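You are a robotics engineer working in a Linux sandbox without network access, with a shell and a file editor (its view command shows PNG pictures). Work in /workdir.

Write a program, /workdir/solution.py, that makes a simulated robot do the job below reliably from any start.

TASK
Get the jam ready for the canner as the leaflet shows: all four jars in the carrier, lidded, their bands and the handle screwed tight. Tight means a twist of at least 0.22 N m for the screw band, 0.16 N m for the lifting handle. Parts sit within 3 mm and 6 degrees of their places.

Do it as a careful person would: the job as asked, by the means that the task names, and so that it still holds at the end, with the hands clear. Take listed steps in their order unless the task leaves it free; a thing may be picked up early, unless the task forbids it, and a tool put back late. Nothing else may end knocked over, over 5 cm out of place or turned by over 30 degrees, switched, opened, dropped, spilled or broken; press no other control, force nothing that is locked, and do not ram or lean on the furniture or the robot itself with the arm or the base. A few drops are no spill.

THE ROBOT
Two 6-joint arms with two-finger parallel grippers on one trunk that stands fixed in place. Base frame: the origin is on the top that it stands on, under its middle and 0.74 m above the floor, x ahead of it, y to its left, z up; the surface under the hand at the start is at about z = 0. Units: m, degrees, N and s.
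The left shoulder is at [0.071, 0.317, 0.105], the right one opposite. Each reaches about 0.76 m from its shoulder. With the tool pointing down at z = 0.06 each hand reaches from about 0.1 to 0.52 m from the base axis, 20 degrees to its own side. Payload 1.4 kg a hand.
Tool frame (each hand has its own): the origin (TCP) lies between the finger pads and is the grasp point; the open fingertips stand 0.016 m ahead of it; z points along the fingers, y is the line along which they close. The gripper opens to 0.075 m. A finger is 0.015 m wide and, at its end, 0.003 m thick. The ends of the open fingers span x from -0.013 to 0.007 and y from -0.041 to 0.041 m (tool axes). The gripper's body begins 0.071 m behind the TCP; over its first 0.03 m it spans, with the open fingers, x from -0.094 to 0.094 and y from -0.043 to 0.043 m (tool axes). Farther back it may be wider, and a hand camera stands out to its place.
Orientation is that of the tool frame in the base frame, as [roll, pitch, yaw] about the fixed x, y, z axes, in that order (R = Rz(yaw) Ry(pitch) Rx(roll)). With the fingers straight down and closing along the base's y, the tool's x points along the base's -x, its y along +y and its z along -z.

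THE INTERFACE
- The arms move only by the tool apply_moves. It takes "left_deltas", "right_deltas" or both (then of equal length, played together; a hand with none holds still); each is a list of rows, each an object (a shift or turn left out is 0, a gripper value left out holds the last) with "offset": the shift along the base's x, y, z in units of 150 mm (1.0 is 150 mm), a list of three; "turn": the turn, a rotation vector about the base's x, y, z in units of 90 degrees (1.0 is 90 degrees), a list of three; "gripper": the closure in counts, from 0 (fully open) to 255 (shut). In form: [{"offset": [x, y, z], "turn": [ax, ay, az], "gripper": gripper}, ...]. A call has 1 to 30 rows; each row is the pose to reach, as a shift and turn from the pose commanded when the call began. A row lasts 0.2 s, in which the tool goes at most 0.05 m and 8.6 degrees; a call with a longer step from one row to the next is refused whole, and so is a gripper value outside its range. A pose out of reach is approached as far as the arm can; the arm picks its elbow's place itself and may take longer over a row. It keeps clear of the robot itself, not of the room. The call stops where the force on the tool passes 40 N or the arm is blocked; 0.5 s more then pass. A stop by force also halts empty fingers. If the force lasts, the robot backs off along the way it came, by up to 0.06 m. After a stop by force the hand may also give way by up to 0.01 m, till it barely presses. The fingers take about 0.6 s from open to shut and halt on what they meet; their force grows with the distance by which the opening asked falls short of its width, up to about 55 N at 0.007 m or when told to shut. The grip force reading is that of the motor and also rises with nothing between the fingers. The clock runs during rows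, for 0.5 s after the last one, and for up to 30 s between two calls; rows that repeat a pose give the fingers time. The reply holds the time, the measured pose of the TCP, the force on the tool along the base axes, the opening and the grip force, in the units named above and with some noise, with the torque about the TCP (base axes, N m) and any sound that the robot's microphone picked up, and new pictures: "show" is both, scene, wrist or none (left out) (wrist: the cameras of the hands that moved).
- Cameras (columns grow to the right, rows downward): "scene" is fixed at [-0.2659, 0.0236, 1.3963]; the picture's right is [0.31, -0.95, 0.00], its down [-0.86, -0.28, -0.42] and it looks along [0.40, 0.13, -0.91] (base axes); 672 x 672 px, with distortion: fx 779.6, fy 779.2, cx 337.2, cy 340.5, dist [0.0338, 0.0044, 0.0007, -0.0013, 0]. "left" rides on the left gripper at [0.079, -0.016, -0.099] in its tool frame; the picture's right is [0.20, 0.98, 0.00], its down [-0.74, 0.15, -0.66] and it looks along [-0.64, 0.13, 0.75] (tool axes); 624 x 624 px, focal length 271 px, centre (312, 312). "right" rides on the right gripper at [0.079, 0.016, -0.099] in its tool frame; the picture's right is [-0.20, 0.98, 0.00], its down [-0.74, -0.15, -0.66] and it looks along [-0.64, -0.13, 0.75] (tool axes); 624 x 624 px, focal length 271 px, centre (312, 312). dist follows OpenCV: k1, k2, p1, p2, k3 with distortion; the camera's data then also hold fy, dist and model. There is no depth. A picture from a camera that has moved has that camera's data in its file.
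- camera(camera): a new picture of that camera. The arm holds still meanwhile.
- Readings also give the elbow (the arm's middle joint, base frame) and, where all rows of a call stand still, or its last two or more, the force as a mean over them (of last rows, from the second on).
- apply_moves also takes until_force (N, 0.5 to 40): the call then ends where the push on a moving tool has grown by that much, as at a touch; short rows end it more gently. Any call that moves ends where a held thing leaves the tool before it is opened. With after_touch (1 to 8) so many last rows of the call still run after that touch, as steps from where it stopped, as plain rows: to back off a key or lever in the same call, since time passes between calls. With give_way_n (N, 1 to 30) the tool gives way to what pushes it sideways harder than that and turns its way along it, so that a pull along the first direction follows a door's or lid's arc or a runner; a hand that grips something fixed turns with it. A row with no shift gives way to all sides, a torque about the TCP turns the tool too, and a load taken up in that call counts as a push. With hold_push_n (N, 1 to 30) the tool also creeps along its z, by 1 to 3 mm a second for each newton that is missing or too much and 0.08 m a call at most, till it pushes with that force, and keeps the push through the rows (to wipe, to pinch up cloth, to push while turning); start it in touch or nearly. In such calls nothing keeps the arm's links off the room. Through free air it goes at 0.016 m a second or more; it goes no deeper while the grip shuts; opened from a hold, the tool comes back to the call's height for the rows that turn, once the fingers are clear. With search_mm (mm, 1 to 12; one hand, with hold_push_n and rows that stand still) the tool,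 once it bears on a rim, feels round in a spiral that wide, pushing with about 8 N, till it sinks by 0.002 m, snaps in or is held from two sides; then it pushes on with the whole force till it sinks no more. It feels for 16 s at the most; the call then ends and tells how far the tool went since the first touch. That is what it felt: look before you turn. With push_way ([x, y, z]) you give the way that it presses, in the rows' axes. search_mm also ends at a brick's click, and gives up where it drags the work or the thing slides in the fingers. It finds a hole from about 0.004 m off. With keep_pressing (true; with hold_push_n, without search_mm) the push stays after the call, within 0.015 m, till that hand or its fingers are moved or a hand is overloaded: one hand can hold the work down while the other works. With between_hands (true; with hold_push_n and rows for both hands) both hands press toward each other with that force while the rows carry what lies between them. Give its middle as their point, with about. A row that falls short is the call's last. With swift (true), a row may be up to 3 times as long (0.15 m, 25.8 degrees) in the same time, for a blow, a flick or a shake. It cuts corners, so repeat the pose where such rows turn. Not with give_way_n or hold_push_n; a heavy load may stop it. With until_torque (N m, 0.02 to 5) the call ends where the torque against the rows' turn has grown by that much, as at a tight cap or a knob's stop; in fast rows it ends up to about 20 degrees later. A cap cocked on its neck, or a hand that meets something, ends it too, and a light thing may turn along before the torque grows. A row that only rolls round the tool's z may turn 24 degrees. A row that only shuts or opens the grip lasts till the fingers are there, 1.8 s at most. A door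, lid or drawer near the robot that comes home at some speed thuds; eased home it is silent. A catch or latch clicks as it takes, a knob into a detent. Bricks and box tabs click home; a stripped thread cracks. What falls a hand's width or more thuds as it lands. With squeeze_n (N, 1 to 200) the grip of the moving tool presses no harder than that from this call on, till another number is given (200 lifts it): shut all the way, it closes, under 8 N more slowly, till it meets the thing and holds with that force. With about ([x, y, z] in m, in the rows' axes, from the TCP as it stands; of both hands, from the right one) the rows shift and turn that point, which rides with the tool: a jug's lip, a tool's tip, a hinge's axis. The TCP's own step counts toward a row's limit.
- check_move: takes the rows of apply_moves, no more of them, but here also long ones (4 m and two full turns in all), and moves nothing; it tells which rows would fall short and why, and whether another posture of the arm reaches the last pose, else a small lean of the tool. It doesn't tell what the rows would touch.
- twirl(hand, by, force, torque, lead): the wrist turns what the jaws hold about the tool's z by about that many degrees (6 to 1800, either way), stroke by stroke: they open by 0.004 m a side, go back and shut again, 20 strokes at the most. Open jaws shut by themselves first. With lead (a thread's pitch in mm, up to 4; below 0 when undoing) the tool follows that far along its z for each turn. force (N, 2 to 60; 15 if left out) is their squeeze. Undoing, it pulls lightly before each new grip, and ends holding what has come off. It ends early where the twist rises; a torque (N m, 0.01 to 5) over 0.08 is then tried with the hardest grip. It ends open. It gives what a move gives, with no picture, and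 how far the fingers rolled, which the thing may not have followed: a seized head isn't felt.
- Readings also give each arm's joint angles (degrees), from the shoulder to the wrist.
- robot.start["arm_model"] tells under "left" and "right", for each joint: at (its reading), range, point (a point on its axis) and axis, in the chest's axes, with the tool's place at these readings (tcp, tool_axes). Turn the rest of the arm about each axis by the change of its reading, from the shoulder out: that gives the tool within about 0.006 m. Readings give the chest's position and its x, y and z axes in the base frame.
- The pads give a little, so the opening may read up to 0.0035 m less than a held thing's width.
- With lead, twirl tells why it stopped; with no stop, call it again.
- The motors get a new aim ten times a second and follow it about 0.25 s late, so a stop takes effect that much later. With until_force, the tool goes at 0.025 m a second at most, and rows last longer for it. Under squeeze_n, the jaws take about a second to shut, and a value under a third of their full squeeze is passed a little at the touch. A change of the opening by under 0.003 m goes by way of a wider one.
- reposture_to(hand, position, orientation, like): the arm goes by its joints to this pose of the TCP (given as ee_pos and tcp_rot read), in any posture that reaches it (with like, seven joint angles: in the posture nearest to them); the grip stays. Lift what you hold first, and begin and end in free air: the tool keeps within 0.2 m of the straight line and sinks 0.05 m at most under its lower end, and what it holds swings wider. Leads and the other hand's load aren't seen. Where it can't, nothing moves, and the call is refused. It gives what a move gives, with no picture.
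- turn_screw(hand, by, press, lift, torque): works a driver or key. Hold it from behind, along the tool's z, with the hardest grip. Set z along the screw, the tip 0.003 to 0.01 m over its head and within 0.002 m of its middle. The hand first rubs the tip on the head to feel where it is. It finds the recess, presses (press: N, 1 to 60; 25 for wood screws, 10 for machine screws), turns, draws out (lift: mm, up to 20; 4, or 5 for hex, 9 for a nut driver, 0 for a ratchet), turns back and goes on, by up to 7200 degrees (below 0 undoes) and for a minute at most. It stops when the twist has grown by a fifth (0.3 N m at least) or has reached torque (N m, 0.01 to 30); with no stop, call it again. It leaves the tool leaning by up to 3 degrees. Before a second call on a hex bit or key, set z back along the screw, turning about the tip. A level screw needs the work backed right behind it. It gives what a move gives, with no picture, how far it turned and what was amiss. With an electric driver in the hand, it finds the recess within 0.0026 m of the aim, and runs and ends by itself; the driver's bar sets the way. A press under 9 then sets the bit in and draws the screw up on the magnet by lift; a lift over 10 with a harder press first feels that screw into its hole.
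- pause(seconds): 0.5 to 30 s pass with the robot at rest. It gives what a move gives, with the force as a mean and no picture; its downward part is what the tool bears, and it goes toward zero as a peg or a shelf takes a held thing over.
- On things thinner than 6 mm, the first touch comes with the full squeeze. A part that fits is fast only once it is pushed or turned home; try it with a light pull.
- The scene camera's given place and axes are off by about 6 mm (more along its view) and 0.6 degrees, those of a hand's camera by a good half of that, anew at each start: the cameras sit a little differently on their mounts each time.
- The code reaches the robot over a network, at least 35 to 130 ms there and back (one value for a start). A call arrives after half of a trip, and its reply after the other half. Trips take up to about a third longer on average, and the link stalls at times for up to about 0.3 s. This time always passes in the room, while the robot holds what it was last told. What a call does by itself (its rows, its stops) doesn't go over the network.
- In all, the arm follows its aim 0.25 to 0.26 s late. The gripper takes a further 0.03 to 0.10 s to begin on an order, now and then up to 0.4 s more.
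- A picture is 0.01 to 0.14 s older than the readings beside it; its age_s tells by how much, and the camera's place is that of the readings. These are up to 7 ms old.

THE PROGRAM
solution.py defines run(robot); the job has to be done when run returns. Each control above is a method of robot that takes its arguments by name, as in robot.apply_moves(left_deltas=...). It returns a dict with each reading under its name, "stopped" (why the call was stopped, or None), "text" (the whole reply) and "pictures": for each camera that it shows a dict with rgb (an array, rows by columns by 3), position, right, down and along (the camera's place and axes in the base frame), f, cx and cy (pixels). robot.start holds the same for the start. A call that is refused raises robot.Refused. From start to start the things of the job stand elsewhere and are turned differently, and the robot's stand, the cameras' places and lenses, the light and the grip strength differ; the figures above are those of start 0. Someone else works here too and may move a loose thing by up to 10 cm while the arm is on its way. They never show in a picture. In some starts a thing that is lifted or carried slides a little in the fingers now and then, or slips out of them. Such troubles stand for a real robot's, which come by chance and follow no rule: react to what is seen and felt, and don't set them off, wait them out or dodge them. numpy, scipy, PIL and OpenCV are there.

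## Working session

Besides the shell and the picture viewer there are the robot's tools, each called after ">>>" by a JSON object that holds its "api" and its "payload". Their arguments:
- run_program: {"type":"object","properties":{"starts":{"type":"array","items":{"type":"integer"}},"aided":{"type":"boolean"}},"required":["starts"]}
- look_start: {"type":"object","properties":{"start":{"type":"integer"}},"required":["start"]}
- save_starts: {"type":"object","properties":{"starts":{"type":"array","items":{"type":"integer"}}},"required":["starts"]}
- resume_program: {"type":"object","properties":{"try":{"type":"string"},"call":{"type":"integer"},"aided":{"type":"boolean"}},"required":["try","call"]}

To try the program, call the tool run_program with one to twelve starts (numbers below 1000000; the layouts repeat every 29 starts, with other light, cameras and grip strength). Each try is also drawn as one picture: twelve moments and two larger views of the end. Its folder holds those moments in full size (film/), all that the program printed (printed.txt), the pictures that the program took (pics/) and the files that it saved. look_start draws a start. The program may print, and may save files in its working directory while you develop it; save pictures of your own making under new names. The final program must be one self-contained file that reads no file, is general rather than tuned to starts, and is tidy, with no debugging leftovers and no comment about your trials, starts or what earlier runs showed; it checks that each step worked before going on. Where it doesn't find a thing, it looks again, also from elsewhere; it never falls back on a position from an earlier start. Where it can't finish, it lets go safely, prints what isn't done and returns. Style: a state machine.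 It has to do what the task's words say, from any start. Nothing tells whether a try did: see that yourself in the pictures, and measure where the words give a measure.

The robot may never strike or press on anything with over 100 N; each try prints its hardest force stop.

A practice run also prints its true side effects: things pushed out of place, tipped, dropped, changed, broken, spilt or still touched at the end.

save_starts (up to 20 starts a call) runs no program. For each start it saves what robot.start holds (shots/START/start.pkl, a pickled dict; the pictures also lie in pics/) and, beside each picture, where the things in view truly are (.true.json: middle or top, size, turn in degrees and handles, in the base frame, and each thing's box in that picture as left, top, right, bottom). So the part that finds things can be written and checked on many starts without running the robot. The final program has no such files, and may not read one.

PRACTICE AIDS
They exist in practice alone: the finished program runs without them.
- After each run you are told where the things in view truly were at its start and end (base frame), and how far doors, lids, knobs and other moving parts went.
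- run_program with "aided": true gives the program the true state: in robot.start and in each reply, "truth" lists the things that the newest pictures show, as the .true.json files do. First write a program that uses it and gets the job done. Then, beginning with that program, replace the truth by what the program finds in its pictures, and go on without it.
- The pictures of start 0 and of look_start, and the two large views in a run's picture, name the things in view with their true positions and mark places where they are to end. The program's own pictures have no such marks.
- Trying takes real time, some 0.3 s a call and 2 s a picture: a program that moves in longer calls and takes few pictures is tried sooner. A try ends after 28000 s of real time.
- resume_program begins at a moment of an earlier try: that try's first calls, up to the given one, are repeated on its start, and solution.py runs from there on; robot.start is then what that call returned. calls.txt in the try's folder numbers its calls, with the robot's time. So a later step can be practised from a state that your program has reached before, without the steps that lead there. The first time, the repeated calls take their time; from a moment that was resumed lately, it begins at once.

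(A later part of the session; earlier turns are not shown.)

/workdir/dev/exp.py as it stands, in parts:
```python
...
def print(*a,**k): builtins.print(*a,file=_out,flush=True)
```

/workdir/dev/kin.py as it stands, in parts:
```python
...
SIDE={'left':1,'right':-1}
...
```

>>> {"api": "run_program", "payload": {"starts": [1,19], "aided": true}}

```text
start 1: the program ran to its end; ended at 254 s after 262 calls; force stops 0; side effects: none; picture: runs/009_start1/film.png
truly, at the start (base frame, m): jar carrier middle [0.199, 0.081, 0.013], turned 94.0 degrees; jam jar middle [0.175, 0.416, 0.035], turned -60.0 degrees; jar lid middle [0.263, -0.276, 0.008], turned 14.0 degrees; jam jar middle [0.293, 0.392, 0.035], turned -15.0 degrees; jar lid middle [0.27, -0.147, 0.008], turned 163.0 degrees; jam jar middle [0.415, 0.145, 0.035], turned 8.0 degrees; jar lid middle [0.48, -0.1, 0.008], turned 115.0 degrees; jam jar middle [0.422, 0.274, 0.035], turned -135.0 degrees; jar lid middle [0.266, -0.396, 0.008], turned 154.0 degrees; screw band middle [0.391, -0.122, 0.011], turned 80.0 degrees; screw band middle [0.453, -0.392, 0.011], turned -47.0 degrees; screw band middle [0.36, -0.2, 0.011], turned 87.0 degrees; screw band middle [0.193, -0.181, 0.011], turned -101.0 degrees; lifting handle middle [0.189, 0.324, 0.062], turned 79.0 degrees; handle holder middle [0.323, 0.49, 0.014], turned -90.0 degrees; leaflet middle [0.661, 0.024, 0.133], turned -93.0 degrees
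truly, at the end (base frame, m): jar carrier middle [0.199, 0.081, 0.013], turned 94.0 degrees; jam jar middle [0.175, 0.416, 0.035], turned -60.0 degrees; jar lid middle [0.263, -0.276, 0.008], turned 14.0 degrees; jam jar middle [0.293, 0.392, 0.035], turned -15.0 degrees; jar lid middle [0.27, -0.147, 0.008], turned 163.0 degrees; jam jar middle [0.415, 0.145, 0.035], turned 8.0 degrees; jar lid middle [0.48, -0.1, 0.008], turned 115.0 degrees; jam jar middle [0.422, 0.274, 0.035], turned -135.0 degrees; jar lid middle [0.266, -0.396, 0.008], turned 154.0 degrees; screw band middle [0.391, -0.122, 0.011], turned 80.0 degrees; screw band middle [0.453, -0.392, 0.011], turned -47.0 degrees; screw band middle [0.36, -0.2, 0.011], turned 87.0 degrees; screw band middle [0.193, -0.181, 0.011], turned -101.0 degrees; lifting handle middle [0.189, 0.324, 0.062], turned 79.0 degrees; handle holder middle [0.323, 0.49, 0.014], turned -90.0 degrees; leaflet middle [0.661, 0.024, 0.133], turned -93.0 degrees

start 19: the program ran to its end; ended at 266 s after 262 calls; force stops 0; side effects: none; picture: runs/009_start19/film.png
truly, at the start (base frame, m): jar carrier middle [0.281, -0.192, 0.013], turned 107.0 degrees; jam jar middle [0.267, 0.02, 0.035], turned -83.0 degrees; jar lid middle [0.444, -0.387, 0.008], turned -84.0 degrees; jam jar middle [0.407, 0.063, 0.035], turned 31.0 degrees; jar lid middle [0.144, -0.369, 0.008], turned -134.0 degrees; jam jar middle [0.134, 0.073, 0.035], turned -165.0 degrees; jar lid middle [0.308, -0.399, 0.008], turned -66.0 degrees; jam jar middle [0.226, 0.122, 0.035], turned 78.0 degrees; jar lid middle [0.163, -0.513, 0.008], turned 38.0 degrees; screw band middle [0.16, -0.666, 0.011], turned 6.0 degrees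; screw band middle [0.306, -0.523, 0.011], turned 60.0 degrees; screw band middle [0.393, -0.533, 0.011], turned -108.0 degrees; screw band middle [0.338, -0.646, 0.011], turned 42.0 degrees; lifting handle middle [0.071, -0.111, 0.062], turned -78.0 degrees; handle holder middle [0.323, 0.19, 0.014], turned -90.0 degrees; leaflet middle [0.645, -0.286, 0.133], turned -75.0 degrees
truly, at the end (base frame, m): jar carrier middle [0.281, -0.192, 0.013], turned 107.0 degrees; jam jar middle [0.267, 0.02, 0.035], turned -83.0 degrees; jar lid middle [0.444, -0.387, 0.008], turned -84.0 degrees; jam jar middle [0.407, 0.063, 0.035], turned 31.0 degrees; jar lid middle [0.144, -0.369, 0.008], turned -134.0 degrees; jam jar middle [0.134, 0.073, 0.035], turned -165.0 degrees; jar lid middle [0.308, -0.399, 0.008], turned -66.0 degrees; jam jar middle [0.226, 0.122, 0.035], turned 78.0 degrees; jar lid middle [0.163, -0.513, 0.008], turned 38.0 degrees; screw band middle [0.16, -0.666, 0.011], turned 6.0 degrees; screw band middle [0.306, -0.523, 0.011], turned 60.0 degrees; screw band middle [0.393, -0.533, 0.011], turned -108.0 degrees; screw band middle [0.338, -0.646, 0.011], turned 42.0 degrees; lifting handle middle [0.071, -0.111, 0.062], turned -78.0 degrees; handle holder middle [0.323, 0.19, 0.014], turned -90.0 degrees; leaflet middle [0.645, -0.286, 0.133], turned -75.0 degrees
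```

```bash
cd /workdir/dev && cat > a8.py <<'E'
import pickle,numpy as np,cv2
np.set_printoptions(precision=2,suppress=True,linewidth=170)
im=np.full((4*300,6*320,3),255,np.uint8)
for r,(run,h) in enumerate([(a,b) for a in('009_start1','009_start19') for b in('left','right')]):
    D=[d for d in pickle.load(open(f'../runs/{run}/steps.pkl','rb')) if d[0]==h]
    for j in range(6):
        P=lambda x,y:(int(j*320+160+x*62),int(r*300+150-y*62))
        cv2.line(im,P(-2.4,0),P(2.4,0),(200,200,200));cv2.line(im,P(0,-2.2),P(0,2.2),(200,200,200));cv2.line(im,P(-2.2,-2.2),P(2.2,2.2),(200,200,200))
        for k in(-2,-1,1,2): cv2.line(im,P(k,-.08),P(k,.08),(0,0,0));cv2.line(im,P(-.08,k),P(.08,k),(0,0,0))
        for d in D:
            _,n,dt,q,a0,a,q2=d
            cv2.circle(im,P(np.degrees(a-q)[j],np.degrees(q2-q)[j]),2,(0,160,0) if (a==a0).all() or abs(a-a0).max()<1e-9 else (0,0,255) if n==1 else (255,0,0),-1)
cv2.imwrite('/tmp/m0.png',im)
E
python3 a8.py
```

```text
(no output)
```

View /tmp/m0.png

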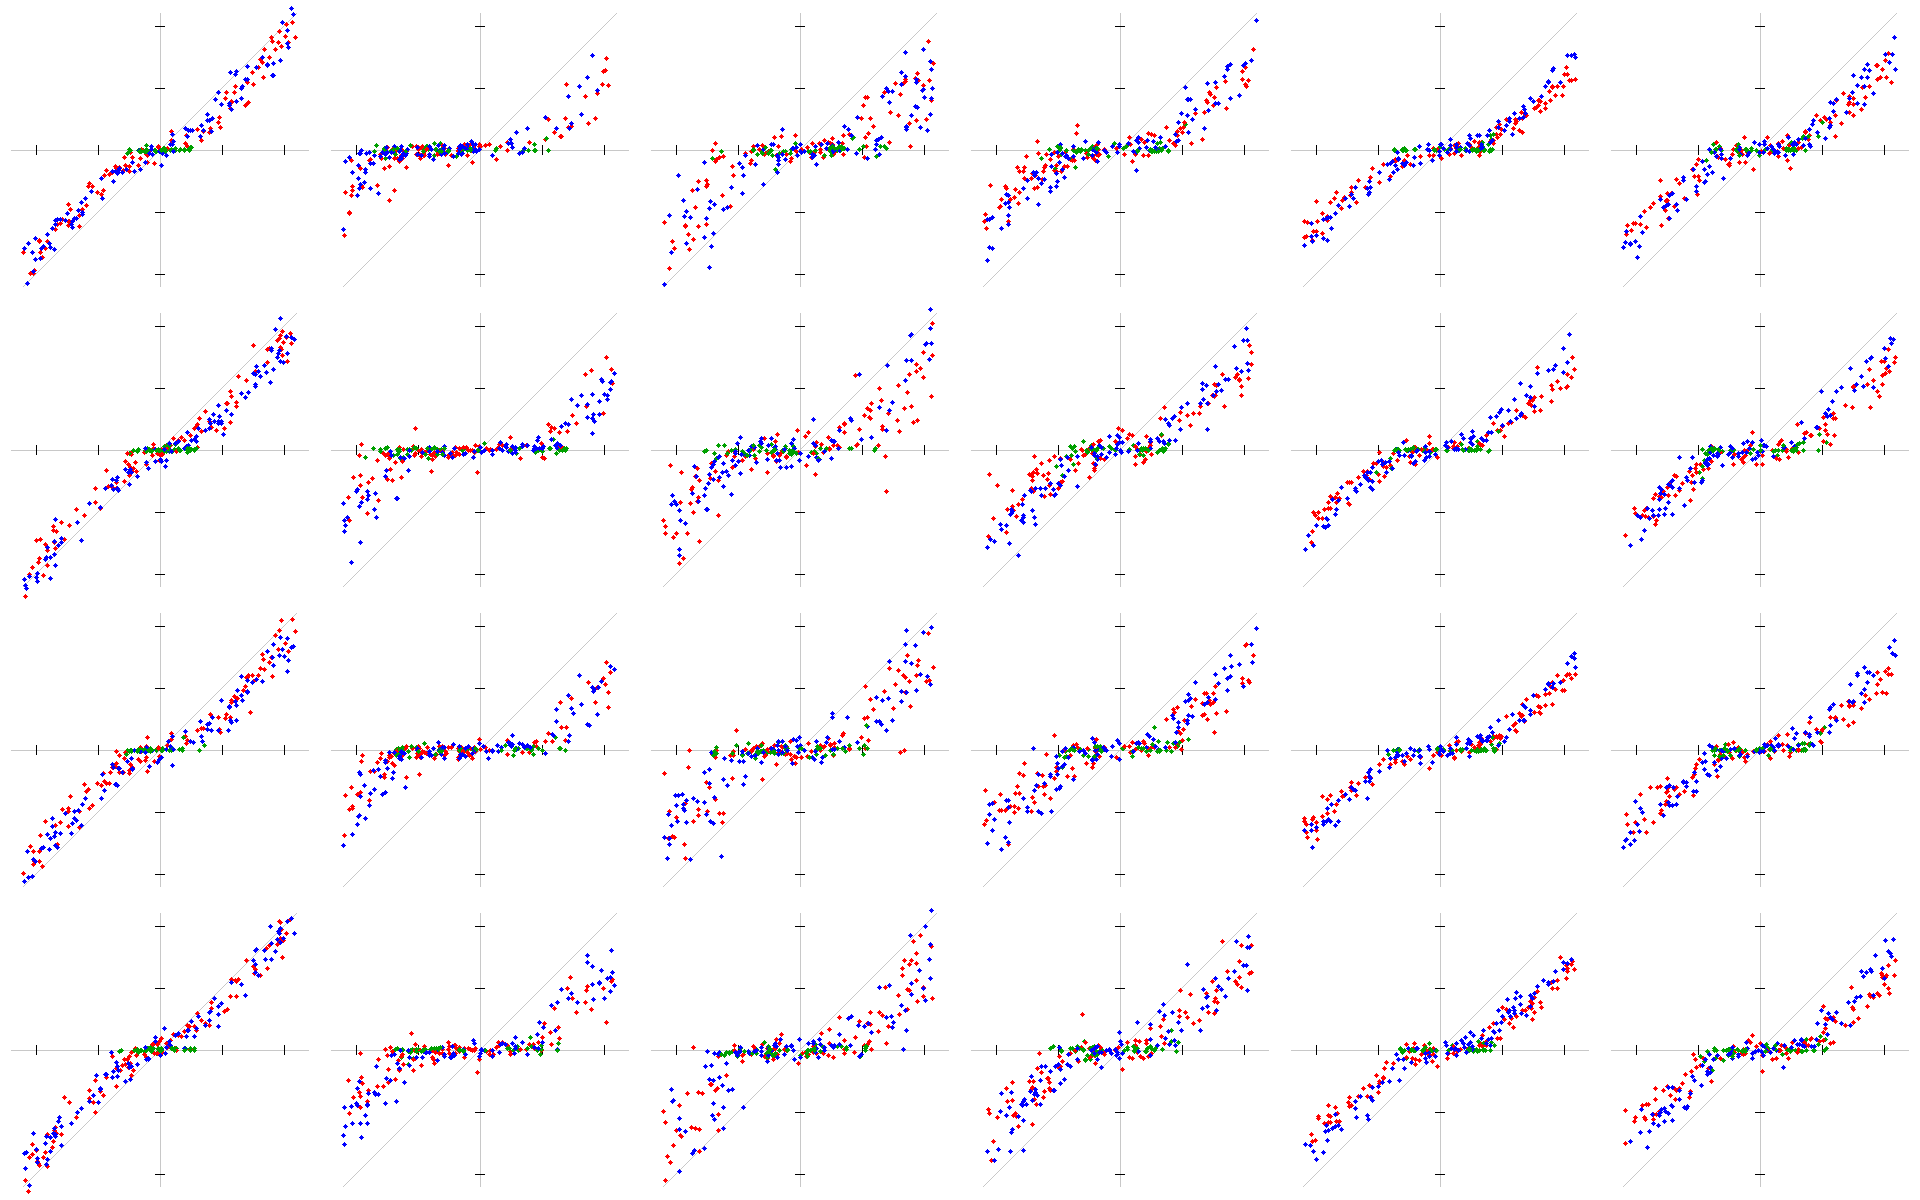

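```bash
cd /workdir/dev && cat > a9.py <<'E'
import pickle,numpy as np
np.set_printoptions(precision=2,suppress=True,linewidth=170)
D=[d for run in('009_start1','009_start19') for d in pickle.load(open(f'../runs/{run}/steps.pkl','rb'))]
q,a0,a,q2=[np.degrees([d[k] for d in D]) for k in(3,4,5,6)];n=np.array([d[1] for d in D])
for j in range(6):
    e=(a-q)[:,j];s=(a-a0)[:,j];m=(q2-q)[:,j]
    ok=(np.abs(e)>[.6,1.6,1.4,1.1,1.1,1.1][j])&(s!=0)
    oth=[k for k in range(6) if k!=j]
    X=np.c_[e,np.sign(e),s,np.sign(e)*(n==3),np.ones(len(e)),(a-a0)[:,oth]]
    for c in(2,5,10):
        w=np.linalg.lstsq(X[ok,:c],m[ok],rcond=None)[0];print(j+1,ok.sum(),w,'sd %.2f'%(m[ok]-X[ok,:c]@w).std())
E
python3 a9.py; python3 - <<'E'
import pickle
L=pickle.load(open('/workdir/runs/008_start16/log.pkl','rb'))
print(L[3][2]['text']); p=L[3][2]['pictures']['right']; print({k:v for k,v in p.items() if k!='rgb'})
import sys;sys.path.insert(0,'/workdir/dev')
from kin import *
for h in SIDE:
    o=L[0][2];p=np.array(o[h+'_ee_pos']);R=Rot.from_euler('xyz',o[h+'_tcp_rot'],degrees=True).as_matrix();c=o['pictures'][h]
    print(R.T@(np.array(c['position'])-p),(R.T@np.array([c['right'],c['down'],c['along']]).T).T,c['f'])
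E
```

```text
1 596 [ 1.09 -0.43] sd 0.19
1 596 [ 0.95 -0.43  0.14  0.01 -0.01] sd 0.18
1 596 [ 0.94 -0.43  0.14  0.02 -0.   -0.   -0.01  0.    0.01 -0.  ] sd 0.18
2 218 [ 0.95 -1.02] sd 0.33
2 218 [ 0.94 -1.08  0.03  0.11  0.14] sd 0.32
2 218 [ 0.92 -1.07  0.03  0.12  0.14 -0.01  0.01  0.01  0.01 -0.  ] sd 0.32
3 312 [ 0.96 -0.69] sd 0.44
3 312 [ 0.78 -0.75  0.19  0.06  0.02] sd 0.41
3 312 [ 0.78 -0.78  0.2   0.08  0.02  0.01  0.01  0.04 -0.   -0.02] sd 0.41
4 412 [ 0.9  -0.56] sd 0.27
4 412 [ 0.85 -0.57  0.01  0.19  0.09] sd 0.26
4 412 [ 0.85 -0.56  0.01  0.19  0.09  0.02 -0.01 -0.01  0.01 -0.01] sd 0.25
5 414 [ 0.87 -0.52] sd 0.17
5 414 [ 0.92 -0.63 -0.02  0.16 -0.02] sd 0.15
5 414 [ 0.92 -0.64 -0.01  0.16 -0.02 -0.   -0.01  0.   -0.   -0.01] sd 0.15
6 410 [ 0.89 -0.52] sd 0.21
6 410 [ 0.92 -0.62 -0.01  0.18  0.01] sd 0.19
6 410 [ 0.91 -0.62 -0.01  0.17  0.02 -0.01  0.02  0.01 -0.    0.  ] sd 0.18
time: 11.9
left_ee_pos: [0.3953, 0.2941, 0.1156]
left_tcp_rot: [-179.4, -1.0, -179.7]
left_ft_force: [0.2, 0.5, 0.8]
left_mean force: [-0.11, -0.13, -0.23]
left_moment: [-0.01, 0.03, 0.01]
left_grip_width: 0.075
left_finger_force: 0.0
left_joint angles: [0.6, 25.0, 0.0, 76.2, 79.7, 89.3, 0.9]
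left_elbow: [0.1921, 0.2989, 0.3438]
right_ee_pos: [0.2654, -0.1968, 0.1657]
right_tcp_rot: [179.5, 0.3, -152.9]
right_ft_force: [2.4, 0.0, 2.4]
right_mean force: [2.22, 0.47, 1.06]
right_moment: [0.06, 0.01, 0.0]
right_grip_width: 0.075
right_finger_force: 0.1
right_joint angles: [26.5, 0.7, 0.0, 94.6, 84.4, 89.5, -0.7]
right_elbow: [0.0811, -0.2902, 0.3692]
right joints allow a turn about the tool's z of: [120.0, -120.0]
chest position: [-0.0001, 0.0001, 0.105]
chest axes: [[1.0, 0.0, 0.0], [0.0, 1.0, 0.0], [0.0, 0.0, 1.0]]
{'position': array([ 0.1871, -0.2195,  0.2647]), 'right': array([-0.2668,  0.9637,  0.0069]), 'down': array([0.7262, 0.1963, 0.6589]), 'along': array([ 0.6337,  0.1808, -0.7522]), 'f': 270.7, 'cx': 312.0, 'cy': 312.0, 'age_s': 0.042}
[ 0.0798 -0.0165 -0.0989] [[ 0.2042  0.979   0.0024]
 [-0.7383  0.1556 -0.6563]
 [-0.6427  0.1322  0.7546]] 270.7
[ 0.0793  0.016  -0.0994] [[-0.2024  0.9793  0.0022]
 [-0.7384 -0.1511 -0.6573]
 [-0.6433 -0.1347  0.7536]] 270.7
```

```bash
cd /workdir/dev && cat > a9.py <<'E'
import pickle,numpy as np,cv2
np.set_printoptions(precision=2,suppress=True,linewidth=170)
im=np.full((4*300,6*320,3),255,np.uint8)
for r,(run,h) in enumerate([(a,b) for a in('009_start1','009_start19') for b in('left','right')]):
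    D=[d for d in pickle.load(open(f'../runs/{run}/steps.pkl','rb')) if d[0]==h]
    q,a0,a,q2=[np.degrees([d[k] for d in D]) for k in(3,4,5,6)];n=np.array([d[1] for d in D])
    for j in range(6):
        e=(a-q)[:,j];s=(a-a0)[:,j];m=(q2-q)[:,j];ok=(abs(m)>.3)
        lag=(q2-a)[:,j]
        P=lambda x,y:(int(j*320+160+x*40),int(r*300+150-y*90))
        cv2.line(im,P(-3.8,0),P(3.8,0),(200,200,200))
        for k in(-1,1): cv2.line(im,P(-3.8,k),P(3.8,k),(230,230,230))
        for i in np.where(ok)[0]: cv2.circle(im,P(q2[i,j]-q2[:,j].mean(),lag[i]),2,(0,0,255) if m[i]>0 else (255,0,0),-1)
cv2.imwrite('/tmp/m0.png',im)
E
python3 a9.py
```

```text
(no output)
```

View /tmp/m0.png

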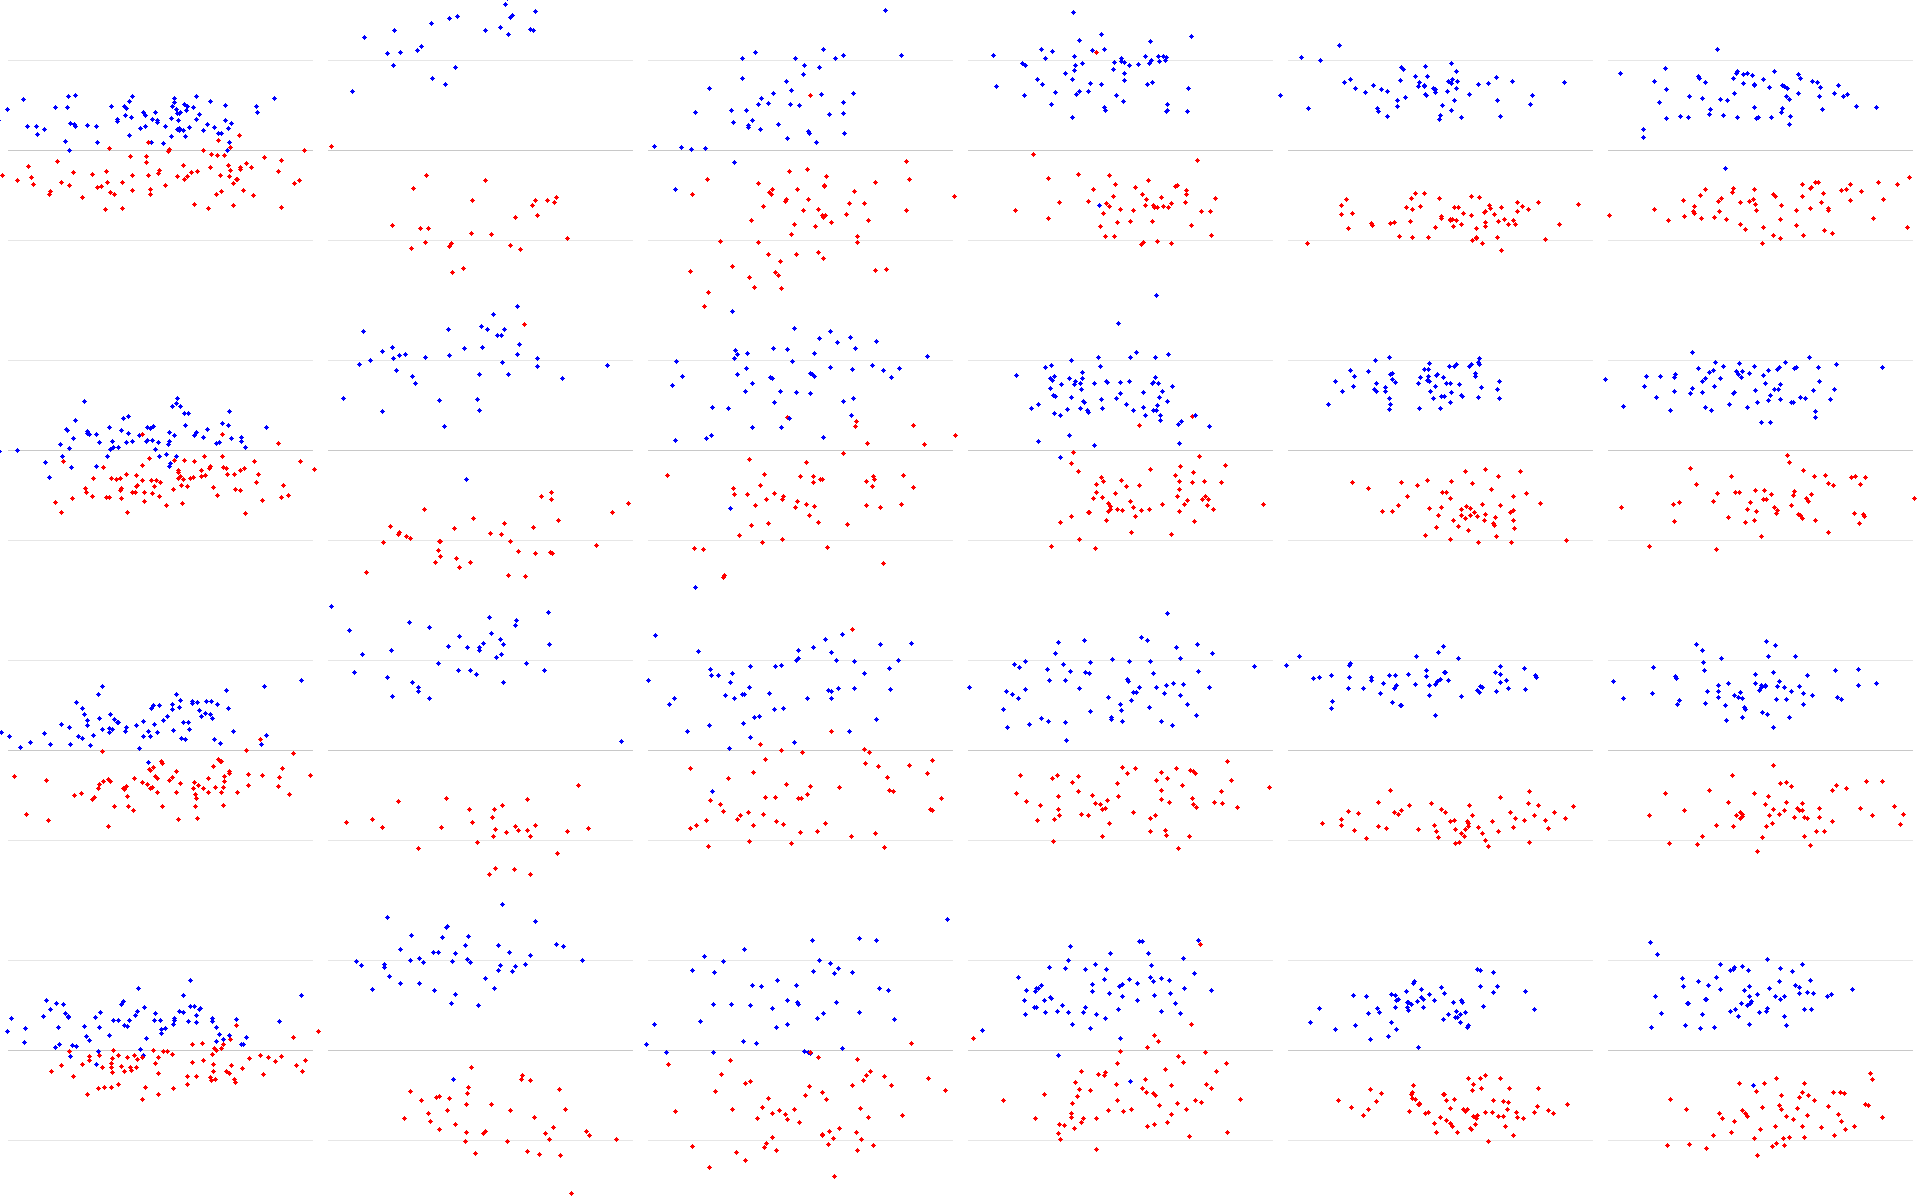

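```bash
mkdir -p /workdir/dev/p && cd /workdir/dev && cat > p/a_geom.py <<'E'
"""Get the jam ready for the canner: jars into the carrier, lids on, bands and handle screwed tight."""
import cv2
import numpy as np
from scipy.optimize import least_squares
from scipy.spatial.transform import Rotation

rad, deg, norm = np.radians, np.degrees, np.linalg.norm
UP = np.array([0.0, 0.0, 1.0])
DOWN = np.diag([-1.0, 1.0, -1.0])

# The carrier, in metres.
PLATE_TOP, PLATE_RADIUS, POCKET_CIRCLE = 0.005, 0.104, 0.070
DOTS = np.array([[r * c, r * s, PLATE_TOP] for c, s in ((1, 0), (0, 1), (-1, 0), (0, -1))
                 for r in (0.040, 0.056, 0.072)])

# The arms: joint limits, and how far each joint trails its aim or has play.
LOW, HIGH = rad([-148, -88, 2, -88, -88, -118]), rad([148, 118, 175, 88, 88, 118])
FRICTION_LAG = rad([0.27, 0.75, 0.7, 0.65, 0.63, 0.63])
BACKLASH = rad([0.16, 0.05, 0.05, 0.05, 0.05, 0.05])
WRIST = np.array([0.044, 0.0, 0.1663])


def rx(a):
    c, s = np.cos(a), np.sin(a)
    return np.array([[1, 0, 0], [0, c, -s], [0, s, c]])


def ry(a):
    c, s = np.cos(a), np.sin(a)
    return np.array([[c, 0, s], [0, 1, 0], [-s, 0, c]])


def rz(a):
    c, s = np.cos(a), np.sin(a)
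    return np.array([[c, -s, 0], [s, c, 0], [0, 0, 1]])


def rot(vector):
    return cv2.Rodrigues(np.asarray(vector, float))[0]


def rotvec(matrix):
    return Rotation.from_matrix(matrix).as_rotvec()


def at(xy, z):
    return np.array([xy[0], xy[1], z])


def bearing(vector):
    return np.arctan2(vector[1], vector[0])


def chain(base, q):
    """Shoulder, elbow, forearm's end, wrist and TCP, and the tool's axes, for joint angles q."""
    axes = rz(q[0])
    shoulder = base + axes @ [0.02, 0, 0.105]
    axes = axes @ ry(q[1])
    elbow = shoulder + axes[:, 2] * 0.264
    axes = axes @ ry(q[2] - np.pi / 2)
    forearm = elbow + axes @ [0.245, 0, 0.06]
    axes = axes @ ry(q[3] - np.pi / 2)
    wrist = forearm - axes[:, 2] * 0.074
    axes = axes @ rx(q[4]) @ rz(q[5]) @ DOWN
    return (shoulder, elbow, forearm, wrist, wrist + axes @ WRIST), axes


def forward(base, q):
    points, axes = chain(base, q)
    return points[-1], axes


def inverse(base, position, axes):
    """Joint angles for a tool pose, or None where it is too far."""
    wrist = position - axes @ WRIST - base
    swing = bearing(wrist)
    local = rz(-swing) @ axes @ DOWN
    pitch = np.arctan2(local[0, 2], local[2, 2])
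    out = np.hypot(wrist[0], wrist[1]) - 0.02 + 0.074 * np.sin(pitch)
    up = wrist[2] - 0.105 + 0.074 * np.cos(pitch)
    upper, lower = 0.264, np.hypot(0.245, 0.06)
    cosine = (out ** 2 + up ** 2 - upper ** 2 - lower ** 2) / (2 * upper * lower)
    if abs(cosine) > 1:
        return None
    bend = np.arccos(cosine)
    shoulder = np.arctan2(out, up) - np.arctan2(lower * np.sin(bend), upper + lower * np.cos(bend))
    elbow = bend + np.arctan2(0.06, 0.245)
    return np.array([swing, shoulder, elbow, np.pi + pitch - shoulder - elbow,
                     np.arcsin(np.clip(-local[1, 2], -1, 1)), np.arctan2(local[1, 0], local[1, 1])])


def margin(q):
    """Degrees left to the nearest joint limit."""
    return -99.0 if q is None else deg(min((q - LOW).min(), (HIGH - q).min()))


E
cat > p/b_arm.py <<'E'
class Belief:
    """An extended Kalman filter over the arms' errors and the places of things."""

    def __init__(self):
        self.x, self.cov = np.zeros(0), np.zeros((0, 0))

    def add(self, values, sigmas):
        index = np.arange(len(self.x), len(self.x) + len(values))
        self.x = np.r_[self.x, values]
        self.cov = np.pad(self.cov, (0, len(values)))
        self.reset(index, values, sigmas)
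        return index

    def reset(self, index, values, sigmas):
        self.x[index] = values
        self.cov[index, :] = self.cov[:, index] = 0
        self.loosen(index, sigmas)

    def loosen(self, index, sigmas):
        self.cov[index, index] += np.square(sigmas)

    def update(self, index, residual, gate=np.inf):
        """Fit residual(x), scaled to unit noise. Nothing changes if the misfit is over the gate."""
        x = self.x.copy()
        for _ in range(3):
            r = residual(x)
            jac = np.stack([(residual(x + 1e-6 * (np.arange(len(x)) == i)) - r) / 1e-6 for i in index], 1)
            innovation = jac @ (x - self.x)[index] - r
            cross = self.cov[:, index] @ jac.T
            weight = np.linalg.inv(jac @ cross[index] + np.eye(len(r)))
            x = self.x + cross @ weight @ innovation
        misfit = np.sqrt(innovation @ weight @ innovation / len(r))
        if misfit <= gate:
            self.x, self.cov = x, self.cov - cross @ weight @ cross.T
            self.cov = (self.cov + self.cov.T) / 2
        return misfit


class Arm:
    """One arm: where it truly is, given its readings and their estimated errors."""

    def __init__(self, name, start, belief):
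        self.name, self.belief = name, belief
        self.side = 1 if name == "left" else -1
        self.base = np.array([0.06, 0.3 * self.side, 0.0])
        self.home = inverse(self.base, np.array([0.398, 0.295 * self.side, 0.12]), DOWN)
        self.q, self.play = None, np.zeros(6)
        self.read(start)
        self.aim, self.sag = self.q.copy(), np.zeros(6)
        position, axes = forward(self.base, self.q)
        picture = start["pictures"][name]
        self.mount = axes.T @ (picture["position"] - position), axes.T @ camera_axes(picture)
        # Joint offsets, a shift of the whole arm, and the camera's shift and turn on its mount.
        self.errors = belief.add(np.zeros(15), np.r_[rad([0.6, 0.6, 0.8, 2.5, 2.5, 4]), [0.003] * 6, rad([0.35] * 3)])

    def read(self, reply):
        axes = Rotation.from_euler("xyz", reply[self.name + "_tcp_rot"], degrees=True).as_matrix()
        q = inverse(self.base, np.array(reply[self.name + "_ee_pos"]), axes)
        if self.q is not None:
            self.play = np.clip(self.play - (q - self.q) / 2, -BACKLASH, BACKLASH)
        self.q = q
        self.width = reply[self.name + "_grip_width"]
        self.force, self.moment = np.array(reply[self.name + "_ft_force"]), np.array(reply[self.name + "_moment"])

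    def shift(self, errors):
        return errors[6:9] + forward(self.base, self.home)[0] - forward(self.base, self.home + errors[:6])[0]

    def pose(self, q=None, x=None):
        errors = (self.belief.x if x is None else x)[self.errors]
        position, axes = forward(self.base, (self.q + self.play if q is None else q) + errors[:6])
        return position + self.shift(errors), axes

    def joints(self, position, axes):
        errors = self.belief.x[self.errors]
        q = inverse(self.base, position - self.shift(errors), axes)
        return None if q is None else q - errors[:6]

    def camera_in_tool(self, x):
        errors = x[self.errors]
        return self.mount[0] + errors[9:12], rot(errors[12:15]) @ self.mount[1]

    def camera(self, q=None, x=None):
        position, axes = self.pose(q, x)
        offset, turn = self.camera_in_tool(self.belief.x if x is None else x)
        return position + axes @ offset, axes @ turn

    def attitude(self, position, roll=0.0, lean=0.0):
        """Tool axes at a position, for a roll of the wrist and an outward lean in degrees."""
        swing = bearing(position - self.base)
        local = ry(-rad(lean)) @ rz(rad(roll)) @ DOWN
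        reach = max(norm((position - self.base)[:2]), 0.05)
        return rz(swing - np.arcsin(np.clip((local @ WRIST)[1] / reach, -1, 1))) @ local


def camera_axes(picture):
    return np.array([picture["right"], picture["down"], picture["along"]]).T


E
cat > lab.py <<'E'
import pickle,builtins
np.set_printoptions(precision=4,suppress=True,linewidth=170)
_out=open('out.txt','w')
def print(*a,**k): builtins.print(*a,file=_out,flush=True)
def proj(c,P,f=270.7):
    X=(P-c[0])@c[1];return X[...,:2]/X[...,2:]*f+311.5
def back(c,U,z,f=270.7):
    d=np.c_[(U-311.5)/f,np.ones(len(U))]@c[1].T;return c[0]+d*((z-c[0][2])/d[:,2:])
def blobs(rgb):
    g=cv2.GaussianBlur(rgb.astype(np.float32).mean(2),(0,0),.6)
    bg=cv2.morphologyEx(g,cv2.MORPH_CLOSE,cv2.getStructuringElement(cv2.MORPH_ELLIPSE,(23,23)))
    d=1-g/(bg+1)
    n,lab,st,ce=cv2.connectedComponentsWithStats((d>.35).astype(np.uint8))
    out=[]
    for i in range(1,n):
        x,y,w,h,a=st[i]
        if 6<a<300 and a>.55*w*h and max(w,h)<2.5*min(w,h) and x>2 and y>2:
            sl=np.s_[y-2:y+h+2,x-2:x+w+2];m=cv2.dilate((lab[sl]==i).astype(np.uint8),np.ones((3,3)))
            W=np.clip(d[sl]/d[sl][lab[sl]==i].max()-.2,0,.6)*m;Y,X=np.mgrid[0:W.shape[0],0:W.shape[1]]
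            out.append(((W*X).sum()/W.sum()+x-2,(W*Y).sum()/W.sum()+y-2))
    return np.array(out).reshape(-1,2)
def match_dots(c,B,C):
    G=back(c,B,PLATE_TOP)[:,:2];keep=norm(G-C[:2],axis=1)<.13;G=G[keep];B=B[keep];best=None
    D=norm(G[:,None]-G,axis=2)
    for i,j in zip(*np.where(abs(D-.032)<.005)):
        if norm(G-(G[i]+G[j])/2,axis=1).min()>.002: continue
        u=(G[j]-G[i])/.032;A=np.array([[u[0],u[1]],[-u[1],u[0]],G[i]-u*.04]);M=np.c_[DOTS[:,:2],np.ones(12)]
        for tol in(.011,.005,.002):
            E=norm((M@A)[:,None]-G,axis=2);k=E.argmin(1);ok=E.min(1)<tol
            if ok.sum()<5: break
            A=np.linalg.lstsq(M[ok],G[k[ok]],rcond=None)[0]
        else:
            if best is None or ok.sum()>best[0].sum(): best=(ok,B[k],A)
    if best is None: return None
    ok,U,A=best;n=int(np.round((bearing(A[0])-C[2])/(np.pi/2)))
    return np.roll(DOTS,-3*n,0)[ok],U[ok]
class Lab:
    def __init__(s,robot,state=None):
        s.r=robot;s.log=[('start',{},robot.start)];s.last=robot.start;s.b=Belief()
        st=robot.start
        if len(st['pictures'])<3:
            st=dict(st,pictures={h:robot.camera(camera=h)['pictures'][h] for h in('left','right')})
        s.arm={h:Arm(h,st,s.b) for h in('left','right')}
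        c=s.truth('jar carrier') or s.truth('jar carrier',robot.camera(camera='scene'));c=c[0]
        s.ci=s.b.add(np.r_[c['centre'][:2],rad(c['yaw'])],[.0003,.0003,.005]);s.jit=s.b.add(np.zeros(6),np.zeros(6))
        if state is not None:
            s.b.x[:33]=state
            for a in s.arm.values(): s.sync(a)
    def call(s,name,**k):
        try: o=getattr(s.r,name)(**k)
        except s.r.Refused as e:
            print('REFUSED',name,e);return None
        if 'left_ee_pos' in o:
            s.last=o
            for a in s.arm.values(): a.read(o)
        s.log.append((name,dict(k,st={h:(a.q.copy(),a.aim.copy(),a.play.copy(),a.pose(),a.camera()) for h,a in s.arm.items()}),o))
        return o
    def truth(s,name,o=None):
        return [x for x in (o or s.last).get('truth',[]) if x['name']==name]
    def near(s,name,p):
        T=s.truth(name)
        return min(T,key=lambda x:norm(np.array(x['centre'][:2])-p[:2])) if T else dict(centre=[9,9,9],yaw=0,tilt=0)
    def pos(s,name,p): return np.array(s.near(name,p)['centre'])
    def C(s): return at(s.b.x[s.ci],0)
    def pocket(s,k): return s.C()+rz(s.b.x[s.ci][2]+np.pi/4+k*np.pi/2)@[.07,0,0]
    def extra(s): return [l for l in s.last['text'].split('\n') if not l.startswith(('left_','right_','chest','time','left joints','right joints'))]
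    def save(s): pickle.dump(s.log,open('log.pkl','wb'))
    def sync(s,a):
        o=s.last;q=a.q.copy()
        if s.call('reposture_to',hand=a.name,position=o[a.name+'_ee_pos'],orientation=o[a.name+'_tcp_rot'],like=o[a.name+'_joint angles']): a.aim=q
    def play(s,a,aims,grips=None,**k):
        aims=list(aims);grips=list(grips) if grips is not None else [None]*len(aims)
        while aims:
            p0,R0=forward(a.base,a.aim);rows=[]
            for q,g in zip(aims[:30],grips):
                if margin(q)<0: print('LIMIT',deg(q))
                p,R=forward(a.base,np.clip(q,LOW,HIGH));rows.append({'offset':list((p-p0)/.15),'turn':list(rotvec(R@R0.T)/(np.pi/2))})
                if g is not None: rows[-1]['gripper']=int(g)
            a.aim=np.clip(aims[:30][-1],LOW,HIGH);aims=aims[30:];grips=grips[30:]
            o=s.call('apply_moves',**{a.name+'_deltas':rows},**{x:v for x,v in k.items() if x!='show' or not aims})
            if o is None or o['stopped']: print('STOP',o and o['stopped']);s.sync(a);break
        return o
    def follow(s,a,Q,hold=2,grip=None,tol=rad(.12),**k):
        aims=[];way=np.clip((a.aim-a.q-a.sag)/FRICTION_LAG,-1,1);prev=a.q+a.play
        for q in Q:
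            moved=abs(q-prev)>tol;way=np.where(moved,np.sign(q-prev),way);prev=np.where(moved,q,prev)
            aims.append(q+a.sag+way*(FRICTION_LAG+BACKLASH))
        out=[];last=a.aim
        for q in aims:
            A,B=forward(a.base,last),forward(a.base,q);n=int(max(norm(A[0]-B[0])/.046,deg(norm(rotvec(A[1]@B[1].T)))/8))+1
            out+=[last+(q-last)*(i+1)/n for i in range(n)];last=q
        out+=[last]*hold
        return s.play(a,out,[grip]*len(out),**k)
    def line(s,a,p,R=None,roll=0,lean=0,step=.03,astep=6.5,**k):
        p=np.array(p,float);R=a.attitude(p,roll,lean) if R is None else R
        p0,R0=a.pose();w=rotvec(R@R0.T);n=int(max(norm(p-p0)/step,deg(norm(w))/astep))+1
        return s.follow(a,[a.joints(p0+(p-p0)*t,rot(w*t)@R0) for t in np.arange(1,n+1)/n],**k)
    def swing(s,a,p,R=None,roll=0,lean=0,**k):
        p=np.array(p,float);R=a.attitude(p,roll,lean) if R is None else R
        q=a.joints(p,R);q0=a.q;n=int(np.abs((q-q0)/rad([4,4,4,6,6,7])).max())+1
        return s.follow(a,[q0+(q-q0)*t for t in np.arange(1,n+1)/n],**k)
    def settle(s,a,p,R,tol=(.0008,.0008,.002),tries=6,tag='',**k):
        errs=[]
        for i in range(tries+1):
            e=a.pose()[0]-p;errs.append(np.round(e*1e3,1).tolist())
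            if (abs(e)<tol).all() or i==tries: break
            q0=a.q+a.play;P0,R0=a.pose()
            J=np.stack([np.r_[a.pose(q0+1e-5*v)[0]-P0,rotvec(a.pose(q0+1e-5*v)[1]@R0.T)]/1e-5 for v in np.eye(6)],1)
            E=np.r_[p-P0,rotvec(R@R0.T)];W=1/np.r_[tol,rad([1.2,1.2,3])];best=None
            for m in range(64):
                on=np.array([m>>j&1 for j in range(6)],bool);dq=np.zeros(6)
                if on.any(): dq[on]=np.linalg.lstsq(J[:,on]*W[:,None],E*W,rcond=None)[0]
                c=(((J@dq-E)*W)**2).sum()+((J*W[:,None]*on*rad([.15,.3,.35,.2,.13,.15]))**2).sum()
                if best is None or c<best[0]: best=(c,dq,on)
            _,dq,on=best
            if not on.any():
                dq=np.linalg.lstsq(J,E,rcond=None)[0];on=abs(dq)>rad(.15)
            aim=np.where(on,q0+dq+a.sag+np.sign(dq)*(rad([.3,1.0,.75,.65,.6,.6])+BACKLASH),a.q+a.sag+.5*(a.aim-a.q-a.sag))
            s.play(a,[a.aim+(aim-a.aim)*t for t in(.5,.8,1,1)],**k)
        print('  settle',tag,errs)
    def jaws(s,a,width=None,squeeze=None,**k):
        if squeeze: return s.play(a,[a.aim],[255],squeeze_n=squeeze,**k)
        return s.play(a,[a.aim],[round(255*(1-width/.075))],**k)
    def calib(s,a):
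        o=s.last;m=match_dots(a.camera(),blobs(o['pictures'][a.name]['rgb']),s.b.x[s.ci])
        if m is None: print('no dots');return
        s.b.reset(s.jit,np.zeros(6),[.0004]*3+[.0015]*3)
        def res(x):
            c=a.camera(x=x);j=x[s.jit];C=x[s.ci]
            return ((proj((c[0]+j[:3],rot(j[3:])@c[1]),m[0]@rz(C[2]).T+at(C,0))-m[1])/.25).ravel()
        f=s.b.update(np.r_[a.errors,s.ci,s.jit],res,4);e=s.b.x[a.errors]
        print('calib',a.name,len(m[0]),'%.2f'%f,np.round(deg(e[:6]),2),np.round(e[6:12]*1e3,1),np.round(deg(e[12:]),2))
    def survey(s,a,views):
        C=s.C()
        for roll,lean,z,d in views:
            p=C+[0,0,z]
            for _ in range(4):
                R=a.attitude(p,roll,lean);c=R@a.mount[0];v=R@(a.mount[1]@[0,-.4,1])
                p=at(C-c-v*((z+c[2])/-v[2]),z)+d*(a.base-C)/norm(a.base-C)
            if margin(a.joints(p,R))<1: print('skip view',roll,lean);continue
            s.swing(a,p,R,hold=4,show='wrist');s.calib(a)
    def tell(s,a,name,ref,tag='',more=()):
        p,R=a.pose();o=s.last;h=a.name
        t=s.near(name,p)
        print(tag,'t%.0f'%o['time'],'tcp',np.round((p-ref)*1e3,1),'z',np.round(deg(R[:2,2]),1),'yaw %.1f'%deg(bearing(-R[:,0])),'F',a.force,'M',a.moment,'w',a.width,o[h+'_finger_force'],'lag6 %.1f'%deg((a.aim-a.q)[5]),'|',*[f"{n[-4:]} {np.round((np.array(t['centre'])-ref)*1e3).astype(int)} y{t['yaw']:.0f} t{t['tilt']}" for n in(name,)+tuple(more) for t in[s.near(n,ref if n!=name else p)]],*s.extra())
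        return np.array(t['centre'])
E
cat > e7.py <<'E'
def pick(r,a,name,P,z,sq,roll=0,high=.115,tol=(.001,.001,.0015)):
    P=at(P,0);R=a.attitude(P,roll)
    r.line(a,at(P,high),R,grip=0);r.line(a,at(P,z+.03),R,step=.02);r.settle(a,at(P,z+.03),R,tol=(.0015,.0015,.005))
    r.line(a,at(P,z),R,step=.008);r.settle(a,at(P,z),R,tol=tol)
    r.tell(a,name,P,'at')
    r.jaws(a,squeeze=sq,show='wrist');r.tell(a,name,P,'grip')
    r.line(a,at(P,high),R,step=.015,hold=3,show='wrist');c=r.tell(a,name,P,'lift');p,R=a.pose();return R.T@(c-p)
def put(r,a,name,P,zc,off,gap,roll=0,high=.115,more=()):
    P=at(P,0);R=a.attitude(P,roll);T=at(P,zc)-R@off
    r.line(a,at(T,high),R);r.line(a,T+UP*(gap+.005),R,step=.01);r.settle(a,T+UP*(gap+.005),R,tol=(.0008,.0008,.003));r.play(a,[a.aim],show='wrist');r.tell(a,name,P,'hover',more)
    r.line(a,T-UP*.004,R,step=.004,show='wrist');r.tell(a,name,P,'down',more)
    return T,R
def run(robot):
    r=Lab(robot);a=r.arm['right']
    try:
        r.line(a,a.pose()[0]+[0,0,.06],lean=15)
        r.survey(a,[(0,10,.17,0),(70,10,.16,0),(-70,10,.16,0),(0,35,.2,0),(0,0,.15,0),(100,0,.15,0)])
        print('state',r.b.x[:33].tolist())
        r.truth('jam jar');r.call('apply_moves',right_deltas=[{}],show='scene')
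        J,Ld,Bd=r.pos('jam jar',np.array([.267,.02])),r.pos('jar lid',np.array([.308,-.4])),r.pos('screw band',np.array([.306,-.523]))
        P=min((r.pocket(k) for k in range(4)),key=lambda p:p[1])
        r.swing(a,at(J,.125));off=pick(r,a,'jam jar',J,.05,25,high=.11);print('off',off)
        T,R=put(r,a,'jam jar',P,.04,off,.017,high=.11)
        r.line(a,T,R);r.jaws(a,.075);r.line(a,at(T,.115),R,step=.015,show='wrist');Q=r.tell(a,'jam jar',P,'up')
        off=pick(r,a,'jar lid',Ld,.0255,12);print('off',off)
        T,R=put(r,a,'jar lid',Q,.0755,off,.007,more=['jam jar'])
        r.line(a,T,R);r.jaws(a,.055);r.line(a,at(T,.125),R,step=.015,show='wrist');r.tell(a,'jar lid',at(Q,0),'up',['jam jar']);Q=r.pos('jam jar',Q)
        off=pick(r,a,'screw band',Bd,.022,20,high=.125);print('off',off)
        T,R=put(r,a,'screw band',Q,.078,off,.016,high=.125,more=['jam jar','jar lid'])
        print('calls',len(r.log)-1)
    finally: r.save()
E
cat p/a_geom.py p/b_arm.py lab.py e7.py > ../solution.py; cd /tmp && python3 -c "
import sys;sys.path.insert(0,'/workdir');from solution import *
import pickle
class R: start=pickle.load(open('/workdir/runs/008_start16/log.pkl','rb'))[0][2]
r=Lab(R);a=r.arm['right'];p=np.array([.3,-.1,.1])
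builtins.print(deg(a.joints(p,a.attitude(p,70,20))),deg(a.joints(p,a.attitude(p,-50,0))))
"
```

```text
[ 47.4108  -6.0797 118.1743  47.9053   0.      70.    ] [ 33.6119  14.7958  93.5005  71.7037  -0.     -50.    ]
```

>>> {"api": "run_program", "payload": {"starts": [19], "aided": true}}

```text
start 19: the program ran to its end; ended at 105 s after 53 calls; force stops 0; side effects: jam band1 is still touched; picture: runs/010_start19/film.png
truly, at the start (base frame, m): jar carrier middle [0.281, -0.192, 0.013], turned 107.0 degrees; jam jar middle [0.267, 0.02, 0.035], turned -83.0 degrees; jar lid middle [0.444, -0.387, 0.008], turned -84.0 degrees; jam jar middle [0.407, 0.063, 0.035], turned 31.0 degrees; jar lid middle [0.144, -0.369, 0.008], turned -134.0 degrees; jam jar middle [0.134, 0.073, 0.035], turned -165.0 degrees; jar lid middle [0.308, -0.399, 0.008], turned -66.0 degrees; jam jar middle [0.226, 0.122, 0.035], turned 78.0 degrees; jar lid middle [0.163, -0.513, 0.008], turned 38.0 degrees; screw band middle [0.16, -0.666, 0.011], turned 6.0 degrees; screw band middle [0.306, -0.523, 0.011], turned 60.0 degrees; screw band middle [0.393, -0.533, 0.011], turned -108.0 degrees; screw band middle [0.338, -0.646, 0.011], turned 42.0 degrees; lifting handle middle [0.071, -0.111, 0.062], turned -78.0 degrees; handle holder middle [0.323, 0.19, 0.014], turned -90.0 degrees; leaflet middle [0.645, -0.286, 0.133], turned -75.0 degrees
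truly, at the end (base frame, m): jar carrier middle [0.281, -0.192, 0.013], turned 107.0 degrees; jam jar middle [0.249, -0.25, 0.04], turned -126.0 degrees; jar lid middle [0.444, -0.387, 0.008], turned -84.0 degrees; jam jar middle [0.407, 0.063, 0.035], turned 31.0 degrees; jar lid middle [0.144, -0.369, 0.008], turned -134.0 degrees; jam jar middle [0.134, 0.073, 0.035], turned -165.0 degrees; jar lid middle [0.249, -0.25, 0.077], turned -30.0 degrees; jam jar middle [0.226, 0.122, 0.035], turned 78.0 degrees; jar lid middle [0.163, -0.513, 0.008], turned 38.0 degrees; screw band middle [0.16, -0.666, 0.011], turned 6.0 degrees; screw band middle [0.249, -0.251, 0.081], turned 115.0 degrees; screw band middle [0.393, -0.533, 0.011], turned -108.0 degrees; screw band middle [0.338, -0.646, 0.011], turned 42.0 degrees; lifting handle middle [0.071, -0.111, 0.062], turned -78.0 degrees; handle holder middle [0.323, 0.19, 0.014], turned -90.0 degrees; leaflet middle [0.645, -0.286, 0.133], turned -75.0 degrees
```

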